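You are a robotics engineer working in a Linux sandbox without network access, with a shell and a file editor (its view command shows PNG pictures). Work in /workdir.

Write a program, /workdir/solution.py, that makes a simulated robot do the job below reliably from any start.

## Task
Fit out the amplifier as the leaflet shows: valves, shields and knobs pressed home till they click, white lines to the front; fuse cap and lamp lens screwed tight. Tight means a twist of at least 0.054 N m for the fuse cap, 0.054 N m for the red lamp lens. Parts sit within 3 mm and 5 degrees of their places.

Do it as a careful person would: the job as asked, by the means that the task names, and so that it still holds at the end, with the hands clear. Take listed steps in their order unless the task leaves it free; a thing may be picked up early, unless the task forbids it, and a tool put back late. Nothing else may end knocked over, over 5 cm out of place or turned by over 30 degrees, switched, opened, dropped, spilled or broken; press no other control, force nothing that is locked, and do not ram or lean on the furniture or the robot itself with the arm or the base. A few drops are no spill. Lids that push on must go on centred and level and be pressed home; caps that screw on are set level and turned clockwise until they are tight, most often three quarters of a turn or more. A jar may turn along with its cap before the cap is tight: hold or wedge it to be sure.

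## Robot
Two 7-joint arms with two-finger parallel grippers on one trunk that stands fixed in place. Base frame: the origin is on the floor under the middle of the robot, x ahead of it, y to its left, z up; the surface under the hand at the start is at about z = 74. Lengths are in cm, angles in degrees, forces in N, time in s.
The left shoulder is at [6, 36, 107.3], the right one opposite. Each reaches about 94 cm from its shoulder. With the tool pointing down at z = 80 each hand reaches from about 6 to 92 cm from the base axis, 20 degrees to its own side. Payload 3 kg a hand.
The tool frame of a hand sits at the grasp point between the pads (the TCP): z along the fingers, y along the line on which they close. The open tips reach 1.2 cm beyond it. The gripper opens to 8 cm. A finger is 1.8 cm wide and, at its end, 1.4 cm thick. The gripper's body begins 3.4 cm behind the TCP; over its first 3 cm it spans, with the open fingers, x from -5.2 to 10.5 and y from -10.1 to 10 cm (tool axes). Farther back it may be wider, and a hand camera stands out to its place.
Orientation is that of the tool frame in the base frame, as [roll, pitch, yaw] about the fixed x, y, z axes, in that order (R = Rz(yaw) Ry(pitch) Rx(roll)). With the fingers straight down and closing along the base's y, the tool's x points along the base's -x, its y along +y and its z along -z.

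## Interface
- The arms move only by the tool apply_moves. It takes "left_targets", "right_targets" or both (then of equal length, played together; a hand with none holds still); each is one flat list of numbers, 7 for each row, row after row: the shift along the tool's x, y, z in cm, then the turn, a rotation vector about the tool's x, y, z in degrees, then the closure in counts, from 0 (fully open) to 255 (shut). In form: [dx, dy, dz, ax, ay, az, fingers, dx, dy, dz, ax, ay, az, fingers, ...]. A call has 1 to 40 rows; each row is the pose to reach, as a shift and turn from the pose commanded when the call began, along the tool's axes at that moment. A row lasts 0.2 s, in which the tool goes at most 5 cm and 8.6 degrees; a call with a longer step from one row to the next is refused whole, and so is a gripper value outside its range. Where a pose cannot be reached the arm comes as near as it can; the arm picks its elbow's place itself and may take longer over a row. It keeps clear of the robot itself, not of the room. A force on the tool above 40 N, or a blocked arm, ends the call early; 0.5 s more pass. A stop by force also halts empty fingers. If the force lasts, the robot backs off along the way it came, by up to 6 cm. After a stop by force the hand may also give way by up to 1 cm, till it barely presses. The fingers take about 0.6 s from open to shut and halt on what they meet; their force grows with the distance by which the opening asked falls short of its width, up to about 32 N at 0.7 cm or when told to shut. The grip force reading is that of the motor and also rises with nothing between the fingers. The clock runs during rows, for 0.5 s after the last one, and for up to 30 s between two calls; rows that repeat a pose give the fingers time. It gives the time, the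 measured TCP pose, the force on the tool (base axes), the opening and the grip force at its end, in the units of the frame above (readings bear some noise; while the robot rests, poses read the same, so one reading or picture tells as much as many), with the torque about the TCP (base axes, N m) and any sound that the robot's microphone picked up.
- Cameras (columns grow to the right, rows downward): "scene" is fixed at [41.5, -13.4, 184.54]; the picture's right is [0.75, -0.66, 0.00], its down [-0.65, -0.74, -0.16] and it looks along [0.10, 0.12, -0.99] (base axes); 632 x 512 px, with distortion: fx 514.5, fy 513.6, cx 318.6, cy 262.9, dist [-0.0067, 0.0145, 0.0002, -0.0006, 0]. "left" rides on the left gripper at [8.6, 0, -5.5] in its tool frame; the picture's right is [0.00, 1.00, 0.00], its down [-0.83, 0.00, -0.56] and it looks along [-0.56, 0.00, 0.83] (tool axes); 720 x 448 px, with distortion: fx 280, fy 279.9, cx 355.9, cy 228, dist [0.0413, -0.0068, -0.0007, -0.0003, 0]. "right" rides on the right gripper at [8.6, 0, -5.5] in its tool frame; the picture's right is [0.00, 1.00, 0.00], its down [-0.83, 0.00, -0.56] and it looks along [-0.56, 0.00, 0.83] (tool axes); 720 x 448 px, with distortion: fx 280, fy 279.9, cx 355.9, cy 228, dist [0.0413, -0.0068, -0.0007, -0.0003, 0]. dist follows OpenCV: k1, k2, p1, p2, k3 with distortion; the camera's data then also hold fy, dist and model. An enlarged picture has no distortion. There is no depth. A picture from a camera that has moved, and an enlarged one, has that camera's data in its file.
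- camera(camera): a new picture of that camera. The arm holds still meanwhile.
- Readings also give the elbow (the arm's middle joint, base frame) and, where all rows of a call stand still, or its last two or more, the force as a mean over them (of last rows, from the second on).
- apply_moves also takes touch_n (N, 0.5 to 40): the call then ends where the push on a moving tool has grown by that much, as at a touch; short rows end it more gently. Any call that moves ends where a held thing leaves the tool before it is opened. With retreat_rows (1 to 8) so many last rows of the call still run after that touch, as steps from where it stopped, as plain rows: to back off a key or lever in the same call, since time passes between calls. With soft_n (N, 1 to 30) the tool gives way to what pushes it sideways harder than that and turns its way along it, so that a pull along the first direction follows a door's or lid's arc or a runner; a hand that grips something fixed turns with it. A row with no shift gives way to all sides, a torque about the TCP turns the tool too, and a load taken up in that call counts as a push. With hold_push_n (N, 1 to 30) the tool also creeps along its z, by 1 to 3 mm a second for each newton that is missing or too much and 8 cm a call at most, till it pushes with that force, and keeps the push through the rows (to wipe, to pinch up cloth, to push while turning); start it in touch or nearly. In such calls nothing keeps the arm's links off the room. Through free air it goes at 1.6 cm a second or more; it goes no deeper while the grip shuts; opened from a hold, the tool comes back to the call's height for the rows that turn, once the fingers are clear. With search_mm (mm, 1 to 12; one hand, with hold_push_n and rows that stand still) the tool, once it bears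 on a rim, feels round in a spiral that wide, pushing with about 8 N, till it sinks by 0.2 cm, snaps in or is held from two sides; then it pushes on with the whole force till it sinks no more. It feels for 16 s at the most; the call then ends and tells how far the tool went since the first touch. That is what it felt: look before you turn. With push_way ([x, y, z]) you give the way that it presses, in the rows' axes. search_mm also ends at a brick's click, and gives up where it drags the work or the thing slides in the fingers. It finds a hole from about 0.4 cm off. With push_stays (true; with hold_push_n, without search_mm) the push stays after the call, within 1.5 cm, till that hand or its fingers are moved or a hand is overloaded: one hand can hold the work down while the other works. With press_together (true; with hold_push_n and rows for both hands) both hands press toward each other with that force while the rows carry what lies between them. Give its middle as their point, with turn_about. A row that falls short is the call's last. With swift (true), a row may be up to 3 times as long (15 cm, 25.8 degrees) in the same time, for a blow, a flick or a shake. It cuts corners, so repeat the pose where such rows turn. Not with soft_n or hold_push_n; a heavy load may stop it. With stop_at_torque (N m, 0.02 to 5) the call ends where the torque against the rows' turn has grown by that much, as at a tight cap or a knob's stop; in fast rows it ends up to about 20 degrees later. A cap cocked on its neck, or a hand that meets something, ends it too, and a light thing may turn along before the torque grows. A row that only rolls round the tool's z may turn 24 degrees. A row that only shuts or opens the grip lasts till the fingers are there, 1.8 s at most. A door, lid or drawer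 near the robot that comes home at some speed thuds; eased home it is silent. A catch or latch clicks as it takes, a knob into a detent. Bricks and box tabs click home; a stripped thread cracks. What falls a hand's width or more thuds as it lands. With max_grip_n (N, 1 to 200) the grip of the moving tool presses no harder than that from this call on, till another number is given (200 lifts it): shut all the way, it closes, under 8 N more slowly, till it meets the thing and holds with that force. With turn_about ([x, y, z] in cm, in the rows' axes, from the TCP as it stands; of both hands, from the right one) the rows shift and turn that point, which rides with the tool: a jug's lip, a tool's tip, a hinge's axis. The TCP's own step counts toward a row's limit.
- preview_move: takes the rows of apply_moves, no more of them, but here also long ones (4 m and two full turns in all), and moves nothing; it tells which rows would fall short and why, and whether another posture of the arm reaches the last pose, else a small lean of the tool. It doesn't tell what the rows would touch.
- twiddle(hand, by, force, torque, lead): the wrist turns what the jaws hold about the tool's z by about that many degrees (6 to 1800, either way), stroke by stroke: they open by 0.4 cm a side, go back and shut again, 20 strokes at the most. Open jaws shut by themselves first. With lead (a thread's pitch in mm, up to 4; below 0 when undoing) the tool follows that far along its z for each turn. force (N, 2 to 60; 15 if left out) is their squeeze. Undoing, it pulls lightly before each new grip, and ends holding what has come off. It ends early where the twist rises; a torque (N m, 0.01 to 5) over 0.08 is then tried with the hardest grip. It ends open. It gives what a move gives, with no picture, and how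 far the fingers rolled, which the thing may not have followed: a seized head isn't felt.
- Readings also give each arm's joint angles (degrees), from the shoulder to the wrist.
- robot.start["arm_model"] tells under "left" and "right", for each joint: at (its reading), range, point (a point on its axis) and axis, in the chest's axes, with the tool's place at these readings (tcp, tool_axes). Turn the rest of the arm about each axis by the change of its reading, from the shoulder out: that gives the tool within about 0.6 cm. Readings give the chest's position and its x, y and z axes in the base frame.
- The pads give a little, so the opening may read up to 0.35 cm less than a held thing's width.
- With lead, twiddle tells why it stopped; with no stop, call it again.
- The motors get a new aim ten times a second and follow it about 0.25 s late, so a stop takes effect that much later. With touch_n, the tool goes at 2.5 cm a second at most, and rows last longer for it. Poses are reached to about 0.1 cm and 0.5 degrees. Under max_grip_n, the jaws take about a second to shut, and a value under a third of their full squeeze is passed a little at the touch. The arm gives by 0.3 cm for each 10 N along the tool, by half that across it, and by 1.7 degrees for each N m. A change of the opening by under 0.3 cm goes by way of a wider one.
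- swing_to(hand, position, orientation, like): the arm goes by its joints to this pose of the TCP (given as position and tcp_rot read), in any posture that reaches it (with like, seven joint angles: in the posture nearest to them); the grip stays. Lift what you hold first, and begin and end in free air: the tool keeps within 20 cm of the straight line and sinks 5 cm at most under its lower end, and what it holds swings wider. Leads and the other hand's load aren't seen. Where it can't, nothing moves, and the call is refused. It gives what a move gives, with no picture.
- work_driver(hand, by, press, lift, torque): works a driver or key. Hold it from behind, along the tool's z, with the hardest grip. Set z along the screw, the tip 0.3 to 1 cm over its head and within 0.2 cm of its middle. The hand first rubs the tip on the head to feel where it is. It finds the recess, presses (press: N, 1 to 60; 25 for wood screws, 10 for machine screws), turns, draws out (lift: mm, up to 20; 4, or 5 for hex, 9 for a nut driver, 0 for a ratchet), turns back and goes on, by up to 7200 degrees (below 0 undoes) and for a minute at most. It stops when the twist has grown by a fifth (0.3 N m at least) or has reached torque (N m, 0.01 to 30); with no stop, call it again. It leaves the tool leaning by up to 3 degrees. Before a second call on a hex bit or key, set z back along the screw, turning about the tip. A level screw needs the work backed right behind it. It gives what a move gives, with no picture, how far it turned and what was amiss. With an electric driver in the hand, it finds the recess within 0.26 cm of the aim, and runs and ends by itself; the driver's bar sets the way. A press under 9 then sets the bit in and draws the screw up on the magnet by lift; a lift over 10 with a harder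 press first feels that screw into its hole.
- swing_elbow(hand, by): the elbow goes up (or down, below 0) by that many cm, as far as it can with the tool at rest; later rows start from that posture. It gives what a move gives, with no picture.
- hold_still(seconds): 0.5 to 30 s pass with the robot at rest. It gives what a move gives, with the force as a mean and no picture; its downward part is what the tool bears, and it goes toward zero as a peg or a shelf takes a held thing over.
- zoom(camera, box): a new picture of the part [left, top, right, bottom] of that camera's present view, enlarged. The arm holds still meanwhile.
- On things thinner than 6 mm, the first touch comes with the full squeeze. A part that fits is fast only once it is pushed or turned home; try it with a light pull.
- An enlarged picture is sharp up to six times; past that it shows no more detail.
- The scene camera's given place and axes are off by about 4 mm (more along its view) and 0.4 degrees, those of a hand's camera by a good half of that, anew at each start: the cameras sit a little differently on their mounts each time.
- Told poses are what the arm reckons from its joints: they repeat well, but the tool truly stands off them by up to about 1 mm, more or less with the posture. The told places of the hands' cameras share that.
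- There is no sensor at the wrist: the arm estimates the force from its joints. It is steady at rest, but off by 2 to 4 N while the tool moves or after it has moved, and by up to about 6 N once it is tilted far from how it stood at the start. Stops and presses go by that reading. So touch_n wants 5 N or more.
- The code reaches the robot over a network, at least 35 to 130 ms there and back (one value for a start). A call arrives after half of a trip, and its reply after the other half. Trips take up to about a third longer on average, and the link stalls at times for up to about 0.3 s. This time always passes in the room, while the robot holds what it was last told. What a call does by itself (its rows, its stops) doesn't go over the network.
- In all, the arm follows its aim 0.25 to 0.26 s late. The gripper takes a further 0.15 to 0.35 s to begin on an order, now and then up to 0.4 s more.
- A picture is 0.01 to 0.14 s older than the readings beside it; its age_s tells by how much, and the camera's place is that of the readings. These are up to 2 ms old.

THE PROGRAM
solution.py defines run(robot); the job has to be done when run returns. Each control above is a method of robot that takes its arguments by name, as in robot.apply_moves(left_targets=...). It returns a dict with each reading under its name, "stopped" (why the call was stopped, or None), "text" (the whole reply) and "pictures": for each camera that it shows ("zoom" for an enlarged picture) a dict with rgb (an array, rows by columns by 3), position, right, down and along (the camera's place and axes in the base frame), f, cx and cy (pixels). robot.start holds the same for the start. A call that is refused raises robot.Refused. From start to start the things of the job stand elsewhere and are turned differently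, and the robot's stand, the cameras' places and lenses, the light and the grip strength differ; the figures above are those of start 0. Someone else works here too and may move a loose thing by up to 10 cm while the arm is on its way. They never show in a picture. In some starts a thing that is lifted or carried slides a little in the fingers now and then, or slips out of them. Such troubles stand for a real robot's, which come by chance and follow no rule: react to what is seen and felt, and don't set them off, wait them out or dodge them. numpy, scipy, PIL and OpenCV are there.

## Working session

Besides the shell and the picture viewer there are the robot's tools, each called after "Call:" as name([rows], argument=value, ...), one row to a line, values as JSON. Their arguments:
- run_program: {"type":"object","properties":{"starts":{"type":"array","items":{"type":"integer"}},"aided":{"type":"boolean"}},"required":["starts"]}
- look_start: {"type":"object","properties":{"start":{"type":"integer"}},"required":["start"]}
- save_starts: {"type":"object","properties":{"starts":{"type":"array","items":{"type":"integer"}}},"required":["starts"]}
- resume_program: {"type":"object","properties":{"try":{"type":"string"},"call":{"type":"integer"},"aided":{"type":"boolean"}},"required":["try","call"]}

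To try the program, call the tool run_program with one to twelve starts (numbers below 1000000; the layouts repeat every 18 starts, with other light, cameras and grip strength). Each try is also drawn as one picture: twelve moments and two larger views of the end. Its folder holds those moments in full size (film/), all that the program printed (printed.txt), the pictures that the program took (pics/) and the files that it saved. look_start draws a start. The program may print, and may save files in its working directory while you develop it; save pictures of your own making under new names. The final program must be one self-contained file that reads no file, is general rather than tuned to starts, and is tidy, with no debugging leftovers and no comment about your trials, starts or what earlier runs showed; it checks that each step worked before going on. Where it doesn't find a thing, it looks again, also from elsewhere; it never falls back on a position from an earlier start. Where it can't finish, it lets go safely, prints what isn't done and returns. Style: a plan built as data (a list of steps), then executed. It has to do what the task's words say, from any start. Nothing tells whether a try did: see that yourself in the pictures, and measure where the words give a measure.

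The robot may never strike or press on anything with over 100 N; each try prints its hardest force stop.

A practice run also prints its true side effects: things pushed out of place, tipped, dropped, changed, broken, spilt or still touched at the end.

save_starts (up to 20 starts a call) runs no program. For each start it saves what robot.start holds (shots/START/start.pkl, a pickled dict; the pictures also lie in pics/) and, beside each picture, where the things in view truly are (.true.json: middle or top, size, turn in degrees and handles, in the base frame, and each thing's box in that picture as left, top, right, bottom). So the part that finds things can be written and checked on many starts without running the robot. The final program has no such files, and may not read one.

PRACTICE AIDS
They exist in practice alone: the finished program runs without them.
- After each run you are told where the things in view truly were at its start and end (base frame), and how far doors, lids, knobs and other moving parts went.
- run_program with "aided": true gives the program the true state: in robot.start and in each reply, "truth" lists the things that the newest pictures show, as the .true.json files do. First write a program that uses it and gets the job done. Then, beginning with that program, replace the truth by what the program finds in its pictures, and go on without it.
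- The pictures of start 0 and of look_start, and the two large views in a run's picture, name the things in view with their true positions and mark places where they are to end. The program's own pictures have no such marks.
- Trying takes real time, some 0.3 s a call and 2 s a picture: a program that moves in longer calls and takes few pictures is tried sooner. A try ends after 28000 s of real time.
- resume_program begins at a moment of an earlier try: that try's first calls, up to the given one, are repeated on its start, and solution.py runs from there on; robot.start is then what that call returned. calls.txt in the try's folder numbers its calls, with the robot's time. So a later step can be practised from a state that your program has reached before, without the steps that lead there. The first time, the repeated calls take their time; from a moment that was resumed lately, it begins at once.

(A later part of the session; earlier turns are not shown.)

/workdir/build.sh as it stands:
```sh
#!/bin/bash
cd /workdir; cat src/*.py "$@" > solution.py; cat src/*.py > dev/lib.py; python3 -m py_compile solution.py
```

```bash
cd /workdir && cat src/00_head.py src/05_kinds.py src/50_job.py src/55_job.py
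```

```text
"""Fit out the valve amplifier in the order of its leaflet.

Lengths are in cm and angles in degrees. The amplifier's frame has x toward its back, y to
the left and z up from the table. A hand's attitude is a yaw about the vertical and a lean
about its closing axis; a positive lean tips the hand toward its camera's side.
"""
import math
import re
from collections import defaultdict
from contextlib import suppress
from dataclasses import dataclass, field, replace
from functools import cached_property, partial
from itertools import chain, islice, product

import cv2
import numpy as np
from scipy.ndimage import gaussian_filter1d
from scipy.optimize import least_squares
from scipy.spatial.transform import Rotation

TABLE = 74.0
UP = np.array([0.0, 0.0, 1.0])

# The hand, in tool axes. The pad's outline is that of its far side, as the camera sees it.
CAMERA = np.array([8.6, 0.0, -5.5])
FULL_GAP = 8.0
FULL_SQUEEZE = 200
PAD_HALF_WIDTH = 0.872
PAD_OUTLINE = ((-0.565, 0.7), (-0.565, 0), (0.085, 0), (0.31, 0.16), (0.55, 0), (0.8, 0),
               (1.03, 0.035), (1.38, 0.135), (1.67, 0.295), (1.85, 0.7))

# The amplifier.
DECK = 5.6
VALVE_ROW, FRONT_ROW = -0.6, -6.9
PREAMP_SOCKETS = (14.0, 8.6, 3.2)
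OCTAL_SOCKETS = (-2.7, -8.4, -14.1)
SHAFTS = (14.0, 9.3, 4.6, -0.1, -4.8)
PILOT_LAMP, FUSE_HOLDER = -9.5, -14.2
PREAMP_FACE, OCTAL_FACE = 6.42, 7.1
PANEL_EDGE = -3.95
LABELS = ([(-4.8, y) for y in SHAFTS + (PILOT_LAMP, FUSE_HOLDER)]
          + [(-3.3, y) for y in PREAMP_SOCKETS + OCTAL_SOCKETS])


class Trouble(Exception):
    """A step did not work as it should."""


@dataclass(frozen=True)
class Kind:
    """A sort of part. Heights on it are above its foot, those of its foot above the table."""
    name: str
    radius: float
    height: float
    tips: float             # where the fingertips end on it
    keyed: bool             # whether it has a white line
    mouth: float            # its foot as it meets its place
    entered: float          # its foot once it is in far enough to be let go
    home: float             # its foot once it is fitted
    push: float             # the hardest push that fitting it may take, in N
    squeeze: float = FULL_SQUEEZE


PREAMP = Kind("preamp valve", 1.05, 5.3, 2.4, True, 7.1, 6.1, 5.7, 17.0)
SHIELD = Kind("shield", 1.45, 5.8, 3.7, False, 11.0, 7.7, 5.8, 10.0)
POWER = Kind("power valve", 1.5, 10.2, 6.8, True, 7.1, 6.25, 5.7, 26.0)
RECTIFIER = Kind("rectifier", 1.5, 8.6, 5.2, True, 7.1, 6.25, 5.7, 26.0)
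FUSE = Kind("fuse", 0.3, 3.2, 1.7, False, 7.8, 6.85, 6.3, 6.0, squeeze=12.0)
CAP = Kind("fuse cap", 0.9, 2.0, 0.4, False, 8.8, 7.72, 7.2, 5.0)
LENS = Kind("lamp lens", 0.85, 2.0, 0.25, False, 7.4, 6.54, 6.0, 5.0)
KNOB = Kind("knob", 1.05, 1.6, 0.25, True, 7.0, 6.5, 5.9, 11.0)
LOOSE_KINDS = (SHIELD, KNOB, CAP, LENS)


# ---------------------------------------------------------------- moving and looking about

# Hand poses (x, y, height above the table, yaw, lean) from which the whole table is seen.
LOOKOUTS = {"right": ((44, -18, 32, 0, -30), (58, -25, 32, 0, -20), (76, -45, 32, 0, -20),
                      (78, -30, 32, 0, -10), (80, -18, 32, 90, -10), (62, -5, 30, 0, -20)),
            "left": ((44, 18, 32, 0, -30), (55, 35, 36, 0, -15), (76, 26, 32, 0, -10),
                     (80, 20, 32, -90, -10), (64, 5, 30, 0, -20))}
# Yaws (of the right hand), leans and distances from which the sockets are seen closely.
SOCKET_GAZES = ((0, -25, 22), (-50, -10, 20), (0, 15, 17), (0, -5, 15), (60, -10, 20), (120, -5, 19), (170, 0, 18))
# Shifts of the lookouts, for looking again from elsewhere.
LOOKOUT_SHIFTS = ((0, 0, 0), (-3, 4, -3), (-2, -5, 3))


def gaze(point, yaw, lean, distance):
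    """The hand pose from which the camera sees a point, clear of the fingers."""
    axes = Pose(point, yaw, lean).axes
    return Pose(point - axes @ (CAMERA + distance * about_y(-25) @ UP), yaw, lean)


class Workplace:
    """The two arms, what they know of the room, and how they move and look about in it."""

    def __init__(self, robot):
        readings = dict(robot.start)
        self.sounds = defaultdict(list)
        self.arms = [Arm(robot, side, readings, self.sounds) for side in ("right", "left")]
        self.room = Room()
        self.held = None
        self.just_found = None
        self.examined = []      # the places that have been looked at for a part that is still missing
        self.first_views = {}
        self.first_parts = []

    def travel(self, arm, pose, opening=None):
        """Bring one hand to a pose, with the other one out of its way; the fingers move up in the air."""
        for other in self.arms:
            if other is not arm:
                self.park(other)
        if self.held:
            load = self.held.place.from_base(self.held.goal.shape(0.3)[::3])
            arm.move(*arm.set_out(pose, arm.gap, self.room.solids(self.held.part, off_wall=0), load))
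            return
        opening = opening or arm.opening
        corners = arm.set_out(pose, max(opening, arm.gap), self.room.solids(off_wall=0))
        if opening > arm.opening:
            arm.move(corners.pop(0))
        arm.opening = opening
        arm.move(*corners)

    def park(self, arm):
        if np.linalg.norm(arm.aim.point - arm.parking.point) > 2.0:
            arm.move(*arm.set_out(arm.parking, arm.gap, self.room.solids(off_wall=0)))

    def look_from(self, arm, pose):
        self.travel(arm, pose, FULL_GAP)
        arm.rest()
        return arm.look()

    def look_about(self, arm, shift):
        """Wide views of the arm's side of the table."""
        views = []
        for x, y, height, yaw, lean in LOOKOUTS[arm.side]:
            poses = [Pose(np.array([x + ahead, y, TABLE + height]) + shift, yaw, lean)
                     for ahead in sorted(range(-12, 13), key=abs)]
            views.append(self.look_from(arm, max(poses, key=lambda pose: min(arm.slack(pose), 0.6))))
        return views

    def vantages(self, arm, point, leans, without=None):
        """Poses all round from which an arm's camera sees a point; those in front of it come first."""
        poses, solids = [], self.room.solids(without)
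        screens = [solid for solid in solids if solid.distance(point) > 0]
        for lean, yaw in product(leans, sorted(range(-180, 180, 20), key=abs)):
            for distance in (20.0, 26.0):
                pose = arm.wind(gaze(point, yaw, lean, distance))
                ray = np.linspace(point, pose.to_base(CAMERA), 30)[2:]
                if (arm.slack(pose) > 1.0 and arm.room_at([pose], FULL_GAP, solids)[0] >= AMPLE_ROOM
                        and min(solid.distance(ray).min() for solid in screens) > 0):
                    poses.append(pose)
                    break
        return poses

    def gauge(self, arm, shift):
        """Let an arm find the amplifier and the seat of its own camera; gives its wide views."""
        room, wide, close = self.room, self.look_about(arm, shift), []
        amp = spot_amplifier(wide[-1], (68, 0))
        if amp is None:
            raise Trouble("the amplifier is not seen")
        room.amp = amp
        room.leaflet = room.leaflet or spot_leaflet(wide, amp)
        for yaw, lean, distance in SOCKET_GAZES:
            pose = gaze(amp.to_base([-2.0, 3.0 * arm.sign, DECK]), -arm.sign * yaw, lean, distance)
            pose = pose.raised(max(TABLE + 15.0 - pose.point[2], 0.0))
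            if arm.slack(pose) > 1.0:
                close.append(self.look_from(arm, pose))
        arm.amp, arm.mount = calibrate(close, wide, amp, arm.mount)
        room.amp, arm.labels = arm.amp, label_marks(close[0], arm.amp)
        self.first_views[arm] = wide + close[:1]
        return wide

    def survey(self, wanted):
        """Find everything on the table; what is missed is looked for again from elsewhere."""
        for shift in LOOKOUT_SHIFTS:
            try:
                self.room = room = Room()
                views = [view for arm in self.arms for view in self.gauge(arm, shift)]
                room.leaflet, room.wall = spot_leaflet(views, room.amp), spot_wall(views[-5:], room.amp)
                room.rack = locate_rack(views[-4:])
                if room.rack is None or room.leaflet is None:
                    raise Trouble("the rack or the leaflet is not seen")
                room.parts = racked_parts(room.rack)
                room.clutter = spot_clutter(views, room.solids())
                for kind in LOOSE_KINDS:
                    for _, foot in spot_parts(views, kind, room.solids())[:wanted.count(kind)]:
                        turn = line_turn(views, foot + UP * kind.height)[0] if kind.keyed else 0.0
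                        room.parts.append(Part(kind, foot, turn))
                self.first_parts = [replace(part) for part in room.parts]
                return
            except Trouble as trouble:
                print(f"Looking again: {trouble}.")
        raise Trouble("the things of the job were not found")

    def look_again(self):
        """Take the first views anew, and note it if the amplifier or the rack has been moved."""
        room, views = self.room, []
        for arm, first in self.first_views.items():
            views += [self.look_from(arm, view.hand) for view in first]
            amp = refit_amplifier(views[-1], arm.amp, arm.labels)
            if amp and amp.differs(arm.amp, 0.12):
                arm.amp = amp
        rack = locate_rack(views[-5:-1])
        room.shift_bases(self.arms[-1].amp, rack if rack and rack.differs(room.rack, 0.5) else room.rack)
        return views

    def suspects(self, kind, views, shift):
        """Poses at which a part that has strayed may be, with how much speaks for each, best first."""
        room, first = self.room, self.first_parts
        explained = [part.shape(0.4) for some, others in ((first, room.parts), (room.parts, first))
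                     for part in some if not part.among(others, 0.4)]
        places = spot_changes(chain(*self.first_views.values()), views, kind, room, explained)
        if kind in LOOSE_KINDS:
            if any(shift):
                views = views + [view for arm in reversed(self.arms) for view in self.look_about(arm, shift)]
            places += spot_parts(views, kind, room.solids())
        places.sort(key=lambda pair: 0.3 * sum(math.dist(pair[1], point) < 2 for point in self.examined) - pair[0])
        tried = []
        for score, point in places:
            if all(math.dist(point[:2], other[:2]) > 1.5 for other in tried):
                tried.append(point)
                yield min(score, 1.0), Part(kind, point).resting(room.floor(point))

    def examine(self, guess):
        """Look at a guessed part from several sides; gives a score and the part that is seen there."""
        room, kind, leans = self.room, guess.kind, (10, 0, 25, -15, -25)
        bottom = max(guess.shape()[:, 2].min(), room.floor(guess.middle))
        point = guess.moved(0, 0, 90 - guess.tilt).resting(bottom).middle
        arm, poses = max(((arm, self.vantages(arm, point, leans)) for arm in self.arms), key=lambda pair: len(pair[1]))
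        chosen = []
        for pose in poses:
            if all(math.dist(pose.to_base(CAMERA), other.to_base(CAMERA)) > 13 for other in chosen):
                chosen.append(pose)
        views = []
        room.clutter.append(guess.solid)
        try:
            for pose in sorted(chosen[:4], key=lambda pose: pose.yaw):
                self.travel(arm, pose, FULL_GAP)
                arm.rest()
                views.append(arm.look_at(point, 0.6 * kind.height + 2.5))
        finally:
            room.clutter.pop()
        score, part = find_part(views, guess, room) if views else (0.0, None)
        if part is None:
            return 0.0, None
        if kind is FUSE and part.tilt > 150:
            part = part.reversed()
        if abs(part.shape()[:, 2].min() - room.floor(part.middle)) < 0.5:
            part = part.resting(room.floor(part.middle))
        if part.upright:
            part.turn = line_turn(views, part.top)[0] if kind is KNOB else guess.turn
        return score, part

    def search(self, suspects):
        """Examine the likeliest suspects, and note the part that is found."""
        found = []
        for suspicion, guess in islice(suspects, 10):
            self.examined.append(guess.middle)
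            score, part = self.examine(guess)
            found.append((score + 0.3 * suspicion, part))
            if found[-1][0] > 0.97:
                break
        score, part = best_of(found)
        if score < 0.75:
            raise Trouble("the part is not found again")
        self.room.parts.append(part)
        self.just_found, self.examined = part, []

    def sight_part(self, arm, part):
        """Note an upright part's place as the hand above it sees it; tells whether it is seen there."""
        kind = part.kind
        if kind not in LOOSE_KINDS:
            score, seen = match([arm.look_at(part.middle, kind.height / 2 + 1.0)], part, self.room, 0.8)
            if score > 0.75 and math.dist(seen.foot, part.foot) > 0.35:
                part.take_pose(seen)
            return score > 0.35
        frame = fit_part(arm.look_at(part.top, 3.5), kind, part.foot)
        if frame and part.foot[2] < TABLE + 0.5:
            part.foot, part.turn = frame.origin, part.turn + wrap(frame.yaw - part.turn) * kind.keyed
        return frame is not None

    def sight_turn(self, arm, part):
        """The turn of the white line of a part in its place; None if the line is on its far side."""
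        point = part.top if part.kind is KNOB else part.foot + UP * 3.0
        poses = self.vantages(arm, point, (-5, -15) if part.kind is KNOB else (25, 15, 5), part)
        if not poses:
            raise Trouble("its white line can't be looked at")
        self.travel(arm, min(poses, key=lambda pose: max(abs(wrap(pose.yaw)), 20)), FULL_GAP)
        arm.rest()
        view = arm.look_at(point, 3.0)
        if part.kind is not KNOB:
            return strip_turn(view, part)
        frame = fit_part(view, KNOB, part.foot, 0.5)
        if frame is None:
            raise Trouble("it is not seen in its place")
        return frame.yaw


# ---------------------------------------------------------------- carrying parts

MOST_CARRIES = 16


class Job(Workplace):
    """The handling that all steps share."""

    def __init__(self, robot):
        super().__init__(robot)
        self.parts_of = {}      # for each step that has been done, its part

    def onward(self, step, part):
        """The best carry that brings a part to its place or nearer to upright, or None."""
        room = self.room
        if part.upright:
            turning = step.fasten is screw_tight
            return best_carry(plain_carry(arm, part, step.goal(arm), room, turning) for arm in self.arms)
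        if part.lying and part.kind not in LOOSE_KINDS:
            return best_carry(tipping_carry(arm, part, step.goal(arm), room) for arm in self.arms if part.level)
        goals = resting_places(room, part, (0, 15) if part.lying else (90, 105))[:6]
        return best_carry(tipping_carry(arm, part, goal, room) for goal, arm in product(goals, self.arms))

    def asides(self, part, handy):
        """Carries that move a part, as it stands or lies, to a free spot that passes a test."""
        room, kind = self.room, part.kind
        openings = np.linspace(open_gap(kind), FULL_GAP, 3 if part.lying else 2 if kind in LOOSE_KINDS else 1)
        ways = [partial(awkward_carry, opening=opening) for opening in openings]
        if part.upright:
            ways[0] = partial(plain_carry, goal=replace(part))
        lifts = []
        for way in ways:
            lifts += [way(arm, part, room=room) for arm in self.arms]
            if max(lift.merit for lift in lifts) > 0.3:
                break
        goals = resting_places(room, part, [90], YAWS[::9]) if part.lying else resting_places(room, part, [part.tilt])
        for lift, goal in product(sorted(lifts, key=lambda lift: -lift.merit), goals):
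            if lift.merit > 0:
                carry = redirected(lift, goal, room, [0] if part.lying else YAWS)
                if carry.merit > 0 and handy(carry.goal):
                    yield carry

    def options(self, step, parts):
        """Carries toward a step: straight on, else by way of a free spot, else clearing the way."""
        def handy(goal):
            carry = self.onward(step, goal)
            return carry and carry.merit > 1.0

        yield best_carry(self.onward(step, part) for part in parts)
        for part in parts:
            yield from self.asides(part, handy)
        point = parts[0].middle
        near = [other for other in self.room.loose() if other is not parts[0] and other.solid.distance(point) < 11]
        for other in sorted(near, key=lambda other: other.solid.distance(point + 6 * UP)):
            yield from self.asides(other, lambda goal: math.dist(goal.middle, point) > 15)

    def choose(self, step):
        """The next carry toward a step; a part that lies loose on the amplifier goes first."""
        parts = [part for part in self.room.loose() if part.kind is step.kind]
        if not parts:
            raise Trouble("none is seen")
        parts = [part for part in parts if self.room.floor(part.middle) > TABLE + DECK - 1] or parts
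        carry = next(filter(None, self.options(step, parts)), None)
        if carry is None:
            raise Trouble("none can be reached")
        return carry

    def take_hold(self, carry, pose):
        """Bring the open fingers to a pose about a part and close them on it."""
        arm, kind = carry.arm, carry.part.kind
        if arm.glide(pose, pace=0.6, touch_n=12.0)["stopped"]:
            raise Trouble("the hand met something on its way down")
        arm.settle(pose)
        arm.narrow(open_gap(kind))
        arm.set_fingers(0.0, kind.squeeze)
        self.held = replace(carry, pick=pose)
        if not arm.holds(kind):
            raise Trouble("the fingers did not close on it")

    def fetch(self, carry):
        """Go to a part and take hold of it; False if, seen closely, it wants another grasp."""
        arm, part, pick = carry.arm, carry.part, carry.pick
        above, just_found, self.just_found = clear_height(pick, part), self.just_found, None
        if part.upright:
            poses = [replace(pick, lean=pick.lean - 5 * k).raised(above + k)
                     for k in range(max(round(pick.lean / 5), 0), -1, -1)]
            self.travel(arm, max(poses, key=lambda pose: min(arm.slack(pose), 0.6)), carry.opening)
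            arm.rest()
            before = replace(part)
            if not self.sight_part(arm, part) and part is not just_found:
                raise Trouble("it is not where it was seen")
            pick = pick.turned(before.foot, part.turn - before.turn).shifted(part.foot - before.foot)
            planned, left = arm.room_at([carry.pick, pick], carry.opening, self.room.solids(part))
            if left < min(planned - 0.2, 0.3) or arm.slack(pick) < 0:
                return False
        else:
            self.travel(arm, pick.raised(above), carry.opening)
        arm.move(pick.raised(above), pick.raised(above - 1.2))
        arm.clicked = False
        self.take_hold(carry, pick)
        return True

    def lift(self):
        arm = self.held.arm
        arm.move(arm.aim.raised(3.0), pace=0.8)
        self.check_hold()

    def check_hold(self):
        if not self.held.arm.holds(self.held.part.kind):
            raise Trouble("it slipped out of the fingers")

    def release(self):
        """Let go of the held part at its goal and rise clear of it."""
        carry, arm, self.held = self.held, self.held.arm, None
        carry.part.take_pose(carry.goal)
        arm.set_fingers(max(open_gap(carry.part.kind), (arm.gap + 0.7) * (arm.opening == 0)))
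        arm.resync()
        arm.move(arm.aim.raised(clear_height(carry.place, carry.goal)), pace=1.2)

    def free_hands(self):
        """Put back what is still held, or else lower it on to what lies below; then rise."""
        carry = self.held
        if carry and carry.arm.holds(carry.part.kind):
            self.held = replace(carry, place=carry.pick, goal=replace(carry.part))
            with suppress(Trouble):
                set_down(self, self.held)
        self.held = None
        for arm in self.arms:
            arm.resync()
            if arm.opening == 0 and arm.gap > 0.3:
                arm.glide(arm.aim.raised(TABLE + 1.6 - arm.aim.point[2]), pace=0.5, touch_n=7.0)
                arm.set_fingers(arm.gap + FINGER_PLAY)
            if arm.aim.point[2] < TABLE + 19:
                arm.glide(arm.aim.raised(min(TABLE + 20 - arm.aim.point[2], 10.0)), pace=1.2)

    def recover(self, step, carry, shift):
        """Get the hands free after a mishap, and find out where things are now."""
        arrived = carry and math.dist(carry.arm.pose.point, carry.place.point) < 8
        self.free_hands()
        views = self.look_again()
        if carry:
            kind, hints = carry.part.kind, [replace(carry.goal, fitted=False)] * arrived + [carry.part]
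        else:
            kind, hints = step.kind, [part for part in self.room.loose() if part.kind is step.kind][:1]
        self.room.parts = [part for part in self.room.parts if part not in hints]
        self.search(chain(((0.5, hint) for hint in hints), self.suspects(kind, views, shift)))

    def advance(self, step, carry):
        """Make one carry; tells whether that has done the step."""
        part, fallen = carry.part, not carry.part.upright
        if not self.fetch(carry):
            return False
        if carry.goal.fitted:
            step.fasten(self, carry)
            part.fitted, self.parts_of[step] = True, part
        else:
            self.lift()
            set_down(self, carry)
            if fallen:
                self.room.parts.remove(part)
                self.search([(0.5, part.moved(0, 0, 90 * round(part.tilt / 90) - part.tilt))])
        return part.fitted

    def carry_out(self, step):
        """Do one step of the plan, in as many carries as it takes, and again if it fails."""
        shifts = list(2 * LOOKOUT_SHIFTS)
        for _ in range(MOST_CARRIES):
            carry = None
            try:
                carry = self.choose(step)
                if self.advance(step, carry):
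                    return
            except Trouble as trouble:
                print(f"Trouble with the {step.kind.name}: {trouble}.")
                if not shifts:
                    break
                with suppress(Trouble):
                    self.recover(step, carry, shifts.pop(0))
        raise Trouble(f"the {step.kind.name} could not be fitted")

    def perform(self, step):
        """Do a step; if a part is heard to come off meanwhile, fit the nearest ones anew till it has clicked again."""
        self.sounds.clear()
        self.carry_out(step)
        snaps, pops, parts_of = self.sounds["snap"], self.sounds["pop"], self.parts_of
        uppermost = {(done.x, done.y): done for done in parts_of if done.fasten is press_home and pops}
        for done in sorted(uppermost.values(), key=lambda done: parts_of[done].solid.distance(np.array(pops)).min()):
            if done is not step and len(snaps) - len(pops) < (step.fasten is press_home):
                parts_of[done].fitted = False
                self.carry_out(done)

    def has_done(self, step):
        return step in self.parts_of and self.parts_of[step].fitted

    def stand_back(self):
        with suppress(Trouble):
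            self.free_hands()
            for arm in self.arms:
                self.park(arm)
```

```bash
cd /workdir && cat src/60_fit.py src/90_plan.py src/30_arm.py
```

```text
# ---------------------------------------------------------------- ways of fitting a part

# Shifts, along the pads and across them, at which a part is tried in its place.
NEAR_PROBES = ((0.16, 0), (-0.16, 0), (0, 0.14), (0, -0.14), (0.16, 0.14), (-0.16, -0.14), (0.16, -0.14), (-0.16, 0.14))
FAR_PROBES = tuple((side * far, 0) for far in (0.33, 0.5, 0.7, 0.9) for side in (1, -1))
TURN_TOLERANCE = 3.0
THREAD_TURNS, THREAD_LENGTH = 3.0, 0.4
TIGHT_TWIST = 0.054


def hover(job, carry):
    """Bring the held part above the mouth of its place, with room for it to have slid in the fingers."""
    kind = carry.part.kind
    pose = carry.place.raised(kind.mouth - kind.home + 1.2 + 0.1 * kind.height)
    job.lift()
    job.travel(carry.arm, pose)
    carry.arm.settle(pose)


def push_down(arm, seat, force, firm_below=0.0, beyond=0.6):
    """Go down toward a pose in short steps till the part bears or is past its click; gives the height left."""
    arm.rest()
    idle, clicked, since_click = arm.force[2], arm.clicked, 0
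    if arm.aim.point[2] > seat.point[2] + 2.5:
        arm.glide(arm.aim.raised(seat.point[2] + 1.8 - arm.aim.point[2]), pace=0.4, touch_n=8.0)
    for _ in range(50):
        height = arm.pose.point[2] - seat.point[2]
        since_click += arm.clicked > clicked
        if (height < -beyond or since_click > 2
                or arm.force[2] - idle > (force if height < firm_below else min(force, 9.0))
                or arm.send([arm.aim.raised(-0.15)])["stopped"]):
            break
    return arm.pose.point[2] - seat.point[2]


def feel_in(job, carry, beyond=0.6):
    """Lower the held part into its place; where it meets a rim, feel about for the opening."""
    arm, kind = carry.arm, carry.part.kind
    hover(job, carry)
    seat, lowest = carry.place, math.inf
    for _ in range(30):
        height = push_down(arm, seat, kind.push, kind.mouth - kind.home - 0.25, beyond)
        job.check_hold()
        if arm.clicked or height < kind.entered - kind.home:
            arm.ease_off()
            return
        if height < lowest - 0.45:
            shifts = NEAR_PROBES + FAR_PROBES * bool(kind.home + height > kind.mouth - 0.4)
            probes, lowest = [seat.shifted(about_z(seat.yaw) @ (*shift, 0)) for shift in shifts], height
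        if not probes:
            break
        clear, seat = max(height, lowest) + 0.25, probes.pop(0)
        arm.glide(arm.aim.raised(seat.point[2] + clear - arm.aim.point[2]), seat.raised(clear))
    raise Trouble("it does not go into its place")


def widest_stroke(job, carry):
    """The grasp from which the hand best turns a part clockwise in its place, and how far it can."""
    sweep = sweeps(grasp_ease(carry.arm, carry.goal, job.room.solids(carry.part)))
    i, j = np.unravel_index(np.argmax(np.maximum(sweep - 20, sweep / 10) / (10 + np.abs(LEANS))), sweep.shape)
    if not sweep[i, j]:
        return carry.place, YAW_STEP
    return grasp(carry.arm, carry.goal, YAWS[i], LEANS[j]), sweep[i, j]


def set_down(job, carry):
    job.travel(carry.arm, carry.place.raised(1.3))
    carry.arm.move(carry.place.raised(0.6), pace=0.5)
    job.check_hold()
    push_down(carry.arm, carry.place, 4.5)
    job.release()


def reseat(job, carry, angle, share):
    """Take a part anew in its place, ease it up, turn it by an angle and press it down."""
    arm, kind, axis = carry.arm, carry.part.kind, carry.goal.foot
    start, sweep = widest_stroke(job, carry)
    strokes = max(math.ceil(abs(angle) / sweep), 1)
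    angle /= strokes
    start = start.turned(axis, -max(angle, 0.0) - share * (sweep - abs(angle)))
    job.travel(arm, start.raised(clear_height(start, carry.goal)), open_gap(kind))
    for _ in range(strokes):
        job.take_hold(carry, start)
        arm.glide(start.raised(0.7), start.turned(axis, angle).raised(0.7), pace=0.5)
        push_down(arm, start, kind.push, firm_below=1.0, beyond=1.0)
        arm.ease_off()
        arm.set_fingers(open_gap(kind))
    job.release()


def press_home(job, carry):
    """Press a part in till it has clicked and its white line, if it has one, faces the front."""
    arm, kind = carry.arm, carry.part.kind
    feel_in(job, carry)
    job.release()
    for share in (0.5, 0.15, 0.85, 0.5, 0.0, 1.0, 0.5, None):
        turn = job.sight_turn(arm, carry.part) if kind.keyed else arm.amp.yaw
        missing = 115.0 if turn is None else wrap(arm.amp.yaw - turn)
        if arm.clicked and abs(missing) < TURN_TOLERANCE:
            return
        if share is not None:
            reseat(job, carry, missing, share)
    raise Trouble("it does not click home with its line to the front")


def drop_in(job, carry):
    """Lower a part into its holder, let it drop home and feel that it stands there."""
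    feel_in(job, carry, beyond=-0.1)
    job.release()
    pose, _ = widest_stroke(job, carry)
    job.travel(carry.arm, pose.raised(clear_height(pose, carry.goal)))
    job.take_hold(carry, pose)
    job.release()


def screw_tight(job, carry):
    """Set a part on its thread and turn it, stroke by stroke, till it stands against twice the twist asked."""
    arm, kind, axis = carry.arm, carry.part.kind, carry.goal.foot
    if not (carry.part.among([carry.goal], 0.8) and arm.tug()):
        feel_in(job, carry)
        arm.glide(arm.aim.turned(axis, -carry.sweep))
    job.release()
    start, sweep = widest_stroke(job, carry)
    above = start.raised(clear_height(start, carry.goal))
    job.travel(arm, above, open_gap(kind))
    for turns in np.arange(carry.sweep, 720 * THREAD_TURNS, sweep) / 360:
        pose = start.raised(THREAD_LENGTH * max(1 - turns / THREAD_TURNS, 0.0))
        stroke = partial(arm.glide, pose.turned(axis, -sweep).raised(-0.05))
        # The stroke begins with open fingers, so that the joints' own friction isn't taken for a twist.
        arm.move(pose, pose.turned(axis, -2.0), pace=0.8)
        arm.set_fingers(0.0)
        if not arm.holds(kind):
            raise Trouble("it came off its thread")
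        spare_turns = turns - THREAD_TURNS
        tight = spare_turns > 0.5 and all(stroke(stop_at_torque=2 * TIGHT_TWIST)["stopped"] for _ in range(2))
        stroke()
        tight = tight or spare_turns > 2.0 and arm.tug()
        arm.set_fingers(open_gap(kind))
        if tight:
            arm.move(above, pace=1.2)
            return
    raise Trouble("it does not take to its thread")


# ---------------------------------------------------------------- the plan

@dataclass(frozen=True)
class Step:
    """A kind of part, its place on the amplifier and the way it is fitted there."""
    kind: Kind
    x: float
    y: float
    fasten: object

    def goal(self, arm):
        return Part(self.kind, arm.amp.to_base([self.x, self.y, self.kind.home]), arm.amp.yaw, fitted=True)


PLAN = [
    *(Step(PREAMP, VALVE_ROW, y, press_home) for y in PREAMP_SOCKETS),
    *(Step(SHIELD, VALVE_ROW, y, press_home) for y in PREAMP_SOCKETS),
    *(Step(POWER, VALVE_ROW, y, press_home) for y in OCTAL_SOCKETS[:2]),
    Step(RECTIFIER, VALVE_ROW, OCTAL_SOCKETS[2], press_home),
    Step(FUSE, FRONT_ROW, FUSE_HOLDER, drop_in),
    Step(CAP, FRONT_ROW, FUSE_HOLDER, screw_tight),
    Step(LENS, FRONT_ROW, PILOT_LAMP, screw_tight),
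    *(Step(KNOB, FRONT_ROW, y, press_home) for y in SHAFTS),
]


def run(robot):
    job = Job(robot)
    try:
        job.survey([step.kind for step in PLAN])
        for step in PLAN:
            job.perform(step)
    except Trouble as trouble:
        print(f"Stopped: {trouble}.")
    job.stand_back()
    left_over = [step.kind.name for step in PLAN if not job.has_done(step)]
    print("Not done: " + ", ".join(left_over) if left_over else "All parts are fitted.")


# ---------------------------------------------------------------- the arms

UPPER_ARM, FOREARM, ELBOW_RADIUS = 32.65, 39.25, 13.0
WRIST_BACK, WRIST_ASIDE = 20.7, 8.8
NO_LOAD = np.zeros((0, 3))


def shell(low, high, pitch, radius):
    """Balls (x, y, z, radius) on the faces of a box."""
    lines = [np.linspace(a, b, math.ceil((b - a) / pitch) + 1) for a, b in zip(low, high)]
    points = np.stack(np.meshgrid(*lines), -1).reshape(-1, 3)
    points = points[(np.isclose(points, low) | np.isclose(points, high)).any(1)]
    return np.c_[points, np.full(len(points), radius)]


# The hand's shape in tool axes: its body, the block behind that, the camera, its stalk and the wrist.
CAMERA_BOX = shell((0, -1.3, -2.3), (2.8, 1.3, 0), 1.0, 0.3)
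HAND_BODY = np.vstack([shell((-1.9, -10.1, -5.6), (1.9, 10.1, -3.4), 1.1, 0.3),
                       [(0, y, z, 2.9) for y in np.linspace(-7.6, 7.6, 9) for z in (-7.0, -9.5)],
                       shell((-5.2, -1.6, -8.15), (-2.95, 1.6, -4.45), 1.2, 0.3),
                       np.c_[CAMERA_BOX[:, :3] @ about_y(-34).T + (7.15, 0, -6.45), CAMERA_BOX[:, 3]],
                       np.linspace((2.8, 0, -9.3, 1.1), (8.0, 0, -7.4, 1.1), 6),
                       [(0, 0, z, 5.2) for z in (-13.5, -16.5, -20.0)]])


def hand_balls(gaps):
    """The hand with its fingers at one or more gaps, but for their very ends, which may go near the floor."""
    finger = shell((-0.9, 0, -3.4), (0.9, 1.45, 0.5), 0.75, 0.1)
    finger[:, 1] *= np.interp(finger[:, 2], (-2.3, -0.5), (1.76, 1.0))
    fingers = np.vstack([finger + (0, gap / 2, 0, 0) for gap in np.atleast_1d(gaps)])
    return np.vstack([fingers, fingers * (1, -1, 1, 1), HAND_BODY])


def eased(corners, pace=3.0):
    """Poses, one a row, on straight lines through some corners, easing into and out of each."""
    poses = []
    for start, goal in zip(corners, corners[1:]):
        turn = math.hypot(goal.yaw - start.yaw, goal.lean - start.lean, goal.roll - start.roll)
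        count = max(1, math.ceil(1.5 * max(math.dist(goal.point, start.point) / pace, turn / 7.5)))
        poses += [start.toward(goal, s * s * (3 - 2 * s)) for s in np.arange(1, count + 1) / count]
    return poses


class Linkage:
    """The joints of an arm, to foresee the postures that it takes."""

    def __init__(self, model, chest):
        self.joints = list(zip(model["at"], np.array(model["point"]), unit(np.array(model["axis"]))))
        self.tcp, self.tool_axes = np.array(model["tcp"]), np.array(model["tool_axes"]).T
        self.low, self.high = np.array(model["range"]).T
        self.chest = np.array(chest)

    def lay_out(self, posture):
        """The joints' points and axes, and the tool's point and axes."""
        turn, shift, points, axes = np.eye(3), self.chest, [], []
        for angle, (zero, point, axis) in zip(posture, self.joints):
            points.append(turn @ point + shift)
            axes.append(turn @ axis)
            more = cv2.Rodrigues(axes[-1] * math.radians(angle - zero))[0]
            turn, shift = more @ turn, more @ (shift - points[-1]) + points[-1]
        return np.array(points), np.array(axes), turn @ self.tcp + shift, turn @ self.tool_axes

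    def follow(self, posture, poses, twist=None):
        """The postures along some poses as the joints move least, or with the upper arm held at a twist."""
        postures = [np.array(posture, float)]
        for pose in poses:
            points, axes, tcp, tool_axes = self.lay_out(postures[-1])
            rates = np.c_[np.cross(axes, tcp - points) / 100, axes]
            if twist is not None:
                rates[2], postures[-1][2] = 0, twist
            miss = np.r_[(pose.point - tcp) / 100, cv2.Rodrigues(pose.axes @ tool_axes.T)[0].ravel()]
            step = rates @ np.linalg.solve(rates.T @ rates + 1e-4 * np.eye(6), miss)
            postures.append(postures[-1] + np.clip(np.degrees(step), -25, 25))
        return np.array(postures[1:])

    def strain(self, posture, corners, solids):
        """How badly a way goes from a posture: the elbow near something, joints at their ends or wound up."""
        postures = self.follow(posture, eased(corners))
        elbows = np.array([self.lay_out(posture)[0][3] for posture in postures])
        return (AMPLE_ROOM - clearance(elbows[:, None], np.array([ELBOW_RADIUS]), solids).min()
                + max((postures - self.high).max(), (self.low - postures).max(), 0) / 5
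                + max(abs(postures[-1, 2]) - 25, 0) / 15 + max(abs(postures[-1, 4]) - 100, 0) / 15)


class Arm:
    """One arm with its gripper and its camera."""

    def __init__(self, robot, side, readings, sounds):
        self.robot, self.side, self.readings, self.sounds = robot, side, readings, sounds
        self.sign = 1.0 if side == "left" else -1.0
        self.shoulder = np.array([6.0, 36.0 * self.sign, 107.3])
        self.parking = Pose(np.array([40.0, 31.0 * self.sign, 104.0]))
        self.linkage = Linkage(readings["arm_model"][side], readings["chest position"])
        self.amp = None         # the amplifier's frame as this arm finds it
        self.labels = []
        self.opening = FULL_GAP
        self.clicked = False
        self.aim = Pose(np.zeros(3))
        self.resync()
        self.first_pose, self.first_posture = self.pose, self.read("joint angles")
        picture = readings["pictures"][side]
        self.mount = np.r_[self.pose.from_base(picture["position"]) - CAMERA, 0, 0, 0]
        self.whole = View(picture, self.pose, self.gap, self.mount)

    def read(self, name):
        return np.array(self.readings[f"{self.side}_{name}"], float)

    def note(self, reply):
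        """Keep a reply's readings, and where the hand was if a part was heard to click home or to come off."""
        self.readings.update(reply)
        for sound in re.findall(r"\b(snap|pop)\b", reply["text"]):
            self.clicked = sound == "snap"
            self.sounds[sound].append(self.pose.point)
        return reply

    @property
    def pose(self):
        roll, pitch, yaw = self.read("tcp_rot")
        yaw = self.aim.yaw + wrap(yaw + 180 - self.aim.yaw)
        return Pose(self.read("position"), yaw, pitch, wrap(roll + 180))

    @property
    def gap(self):
        return float(self.read("finger_gap"))

    @property
    def force(self):
        return self.read("ft_force")

    def wrist(self, pose):
        """The middle of the wrist at a pose, and the way from the tool's axis to it."""
        along = pose.axes[:, 2]
        behind = pose.point - WRIST_BACK * along
        back = self.shoulder - behind
        aside = unit(back - (back @ along) * along)
        return behind + WRIST_ASIDE * aside, aside

    def wind(self, pose):
        """The same pose with the yaw by which the wrist gets there."""
        middle = bearing(self.wrist(pose)[0] - self.shoulder) - 45.0 * self.sign
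        return replace(pose, yaw=middle + wrap(pose.yaw - middle))

    def slack(self, pose):
        """How much farther the arm could stretch at a pose; negative if it can't get there."""
        wrist, aside = self.wrist(pose)
        rough = pose.yaw - bearing(wrist - self.shoulder)
        wound = self.sign * (rough + wrap(bearing(aside @ pose.axes) - rough))
        reach = wrist - self.shoulder
        span = float(np.linalg.norm(reach))
        crook = math.acos(np.clip((span ** 2 + FOREARM ** 2 - UPPER_ARM ** 2) / (2 * span * FOREARM), -1, 1))
        forearm_slant = math.acos(-reach[2] / span) - crook
        hand_slant = math.atan2(pose.axes[:, 2] @ unit(reach * (1, 1, 0)), -pose.axes[2, 2])
        other_hand = min(math.dist(point[:2], self.parking.point[:2] * (1, -1))
                         for point in (pose.point, wrist - WRIST_ASIDE * aside))
        return min(UPPER_ARM + FOREARM - span, span - 26.0, other_hand - 22.0, (148 - abs(wound + 45)) / 2,
                   math.degrees(forearm_slant - hand_slant) - 2.5)

    def room_at(self, poses, gap, solids, load=NO_LOAD):
        """For each pose, the least room about the hand, its load (points in tool axes) and the forearm."""
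        def centres(pose):
            wrist, aside = self.wrist(pose)
            across = 7.0 * np.cross(aside, pose.axes[:, 2])
            forearm = [wrist + far * unit(self.shoulder - wrist) + side * across
                       for far in (0, 9) for side in (-1, 0, 1)]
            return np.vstack([pose.to_base(hand[:, :3]), forearm])

        hand = np.vstack([hand_balls(gap), np.c_[load, np.zeros(len(load))]])
        radii = np.r_[hand[:, 3], [6.0] * 6]
        return np.concatenate([clearance(np.array([centres(pose) for pose in poses[first:first + 200]]), radii, solids)
                               for first in range(0, len(poses), 200)])

    def ease(self, poses, gap, solids):
        """For each pose, how easily the arm takes it: up to 1, below 0 not at all."""
        marks = np.array([min(self.slack(pose) - 1.2, 5.0) / 5.0 for pose in poses])
        reached = np.flatnonzero(marks > 0)
        if len(reached):
            room = self.room_at([poses[i] for i in reached], gap, solids)
            marks[reached] = np.minimum(marks[reached], (room - 0.1) / 0.7)
        return marks

    def send(self, poses, **options):
        """Play poses, one a row, and note where the hand is told to be afterwards."""
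        closure = 255.0 * (1 - self.opening / FULL_GAP)
        rows = []
        for pose in poses:
            turn = Rotation.from_matrix(self.aim.axes.T @ pose.axes).as_rotvec(degrees=True)
            rows += [*((pose.point - self.aim.point) @ self.aim.axes), *turn, closure]
        try:
            reply = self.robot.apply_moves(**{f"{self.side}_targets": [float(v) for v in rows]}, **options)
        except self.robot.Refused as refusal:
            raise Trouble(f"the {self.side} arm refused a move ({refusal})") from refusal
        self.note(reply)
        self.aim = poses[-1]
        if "out of reach" in reply["text"]:
            reply["stopped"] = reply["stopped"] or "out of reach"
        if reply["stopped"]:
            self.resync()
        return reply

    def resync(self):
        self.aim = self.pose

    def glide(self, *goals, pace=3.0, **options):
        poses = eased([self.aim, *goals], pace)
        for first in range(0, len(poses), 40):
            reply = self.send(poses[first:first + 40], **options)
            if reply["stopped"]:
                break
        return reply

    def move(self, *goals, pace=3.0):
        """Glide through free air, and make sure that the hand got there."""
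        stopped = self.glide(*goals, pace=pace)["stopped"]
        if stopped and "blocked" in stopped:
            with suppress(self.robot.Refused):
                self.note(self.robot.swing_elbow(hand=self.side, by=10))
        self.resync()
        if stopped or np.linalg.norm(self.aim.point - goals[-1].point) > 1.5:
            raise Trouble(f"the {self.side} hand was held up ({stopped})")

    def settle(self, goal, within=0.03):
        """Correct the hand's pose till it reads as the goal."""
        for _ in range(4):
            self.rest()
            self.resync()
            turn = Rotation.from_matrix(self.aim.axes.T @ goal.axes).magnitude()
            if np.abs(goal.point - self.aim.point).max() < within and math.degrees(turn) < 0.3:
                return
            self.glide(goal)

    def route(self, start, goal, gap, solids, load):
        """Corners of a free way between two poses: up, across (drawn in or upright, if need be) and down."""
        def drawn(pose, inward, upright):
            if np.linalg.norm(self.wrist(pose)[0] - self.shoulder) > 55:
                pose = pose.shifted(inward * unit((self.shoulder - pose.point) * (1, 1, 0)))
            return replace(pose, lean=0.0) if upright else pose

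        ways, ample = [], self.room_at([start.raised(50), goal.raised(50)], gap, solids, load).min()
        for upright, height, inward in product((False, True), (10, 14, 18, 22, 27, 32), (0, 7, 15)):
            level = max(TABLE + height, min(start.point[2], goal.point[2]))
            up, over = (pose.raised(max(level - pose.point[2], 0.0)) for pose in (start, goal))
            corners = [up, drawn(up, inward, upright), drawn(over, inward, upright), over]
            poses = [a.toward(b, share) for a, b, count in zip(corners, corners[1:], (9, 48, 9))
                     for share in np.linspace(0, 1, count)]
            cramp = ample - self.room_at(poses, gap, solids, load).min()
            if cramp < 0.9:
                ways.append((min(0.3, *map(self.slack, poses)) - cramp, corners + [goal]))
                if ways[-1][0] >= 0.3:
                    break
        mark, corners = best_of(ways)
        if corners is None or mark < -4.0:
            raise Trouble(f"the {self.side} hand has no free way")
        return corners

    def set_out(self, goal, gap, solids, load=NO_LOAD):
        """The corners of the way to a pose. If it would strain the arm, that first takes a better posture."""
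        route, strain_of = partial(self.route, gap=gap, solids=solids, load=load), self.linkage.strain
        bearable = 0.5
        for _ in range(4):
            start = self.aim
            corners = route(start, goal)
            strain = strain_of(self.read("joint angles"), [start, *corners], solids)
            if strain < bearable:
                return corners
            inward = start.toward(self.parking, 12 / max(math.dist(start.point[:2], self.parking.point[:2]), 12))
            aloft = Pose(np.r_[inward.point[:2], max(start.point[2], TABLE + 28)], inward.yaw)
            onward = [aloft, *route(aloft, goal)]
            postures = [self.linkage.follow(self.first_posture, eased([self.first_pose, *[aloft] * 8]), twist)[-1]
                        for twist in (0, 12, -12, 24, -24, 40, -40)]
            gain, posture = best_of((strain - strain_of(posture, onward, solids), posture) for posture in postures)
            if gain < 0.4:
                return corners
            self.move(*route(start, aloft))
            with suppress(self.robot.Refused):
                self.note(self.robot.swing_to(hand=self.side, position=self.read("position").tolist(),
                                              orientation=self.read("tcp_rot").tolist(), like=posture.tolist()))
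            self.resync()
            bearable = strain - gain + 1.0
        raise Trouble(f"the {self.side} arm does not take a better posture")

    def set_fingers(self, opening, squeeze=FULL_SQUEEZE):
        self.opening = float(np.clip(opening, 0.0, FULL_GAP))
        return self.send([self.aim], max_grip_n=squeeze)

    def narrow(self, opening):
        """Close the fingers slowly to an opening."""
        while self.opening > opening + 0.01:
            self.set_fingers(opening if self.opening < opening + 0.8 else self.opening - 0.45)

    def holds(self, kind):
        """Whether the fingers are shut on such a part, across it or from end to end."""
        across = 1.2 * kind.radius < self.gap < 2 * kind.radius + 0.45
        return self.opening == 0 and (across or -0.5 < self.gap - kind.height < 0.9)

    def ease_off(self):
        """Take the side load, and all but a light push, off what the hand bears on."""
        give = self.pose.point - self.aim.point
        centred = self.aim.shifted(give * (1, 1, 0))
        self.send([centred, centred, centred.raised(max(give[2] - 0.12, 0.0))])

    def tug(self):
        """Whether what the fingers hold stands a light pull."""
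        start = self.aim
        stopped = self.glide(start.raised(1.0), pace=0.1, touch_n=8.0)["stopped"]
        self.glide(start)
        return bool(stopped)

    def rest(self, seconds=0.5):
        self.note(self.robot.hold_still(seconds=seconds))

    def look(self):
        picture = self.note(self.robot.camera(camera=self.side))["pictures"][self.side]
        self.whole = View(picture, self.pose, self.gap, self.mount)
        return self.whole

    def look_at(self, point, radius):
        """An enlarged picture of a ball about a point."""
        whole = self.whole
        point = whole.hand.to_base(self.pose.from_base(point))
        depth = max((point - whole.eye) @ whole.axes[:, 2], 1.0)
        half = whole.size * np.clip(radius * whole.focal[0] / depth / whole.size[1], 1 / 12, 1 / 2.4)
        middle = np.clip(whole.project(point), half, whole.size - half)
        box = [int(v) for v in (*(middle - half), *(middle + half))]
        picture = self.note(self.robot.zoom(camera=self.side, box=box))["pictures"]["zoom"]
        return View(picture, self.pose, self.gap, self.mount)
```

```bash
cd /workdir && ./build.sh dev/d1.py && pgrep -af python | head
```

```text
(no output)
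```

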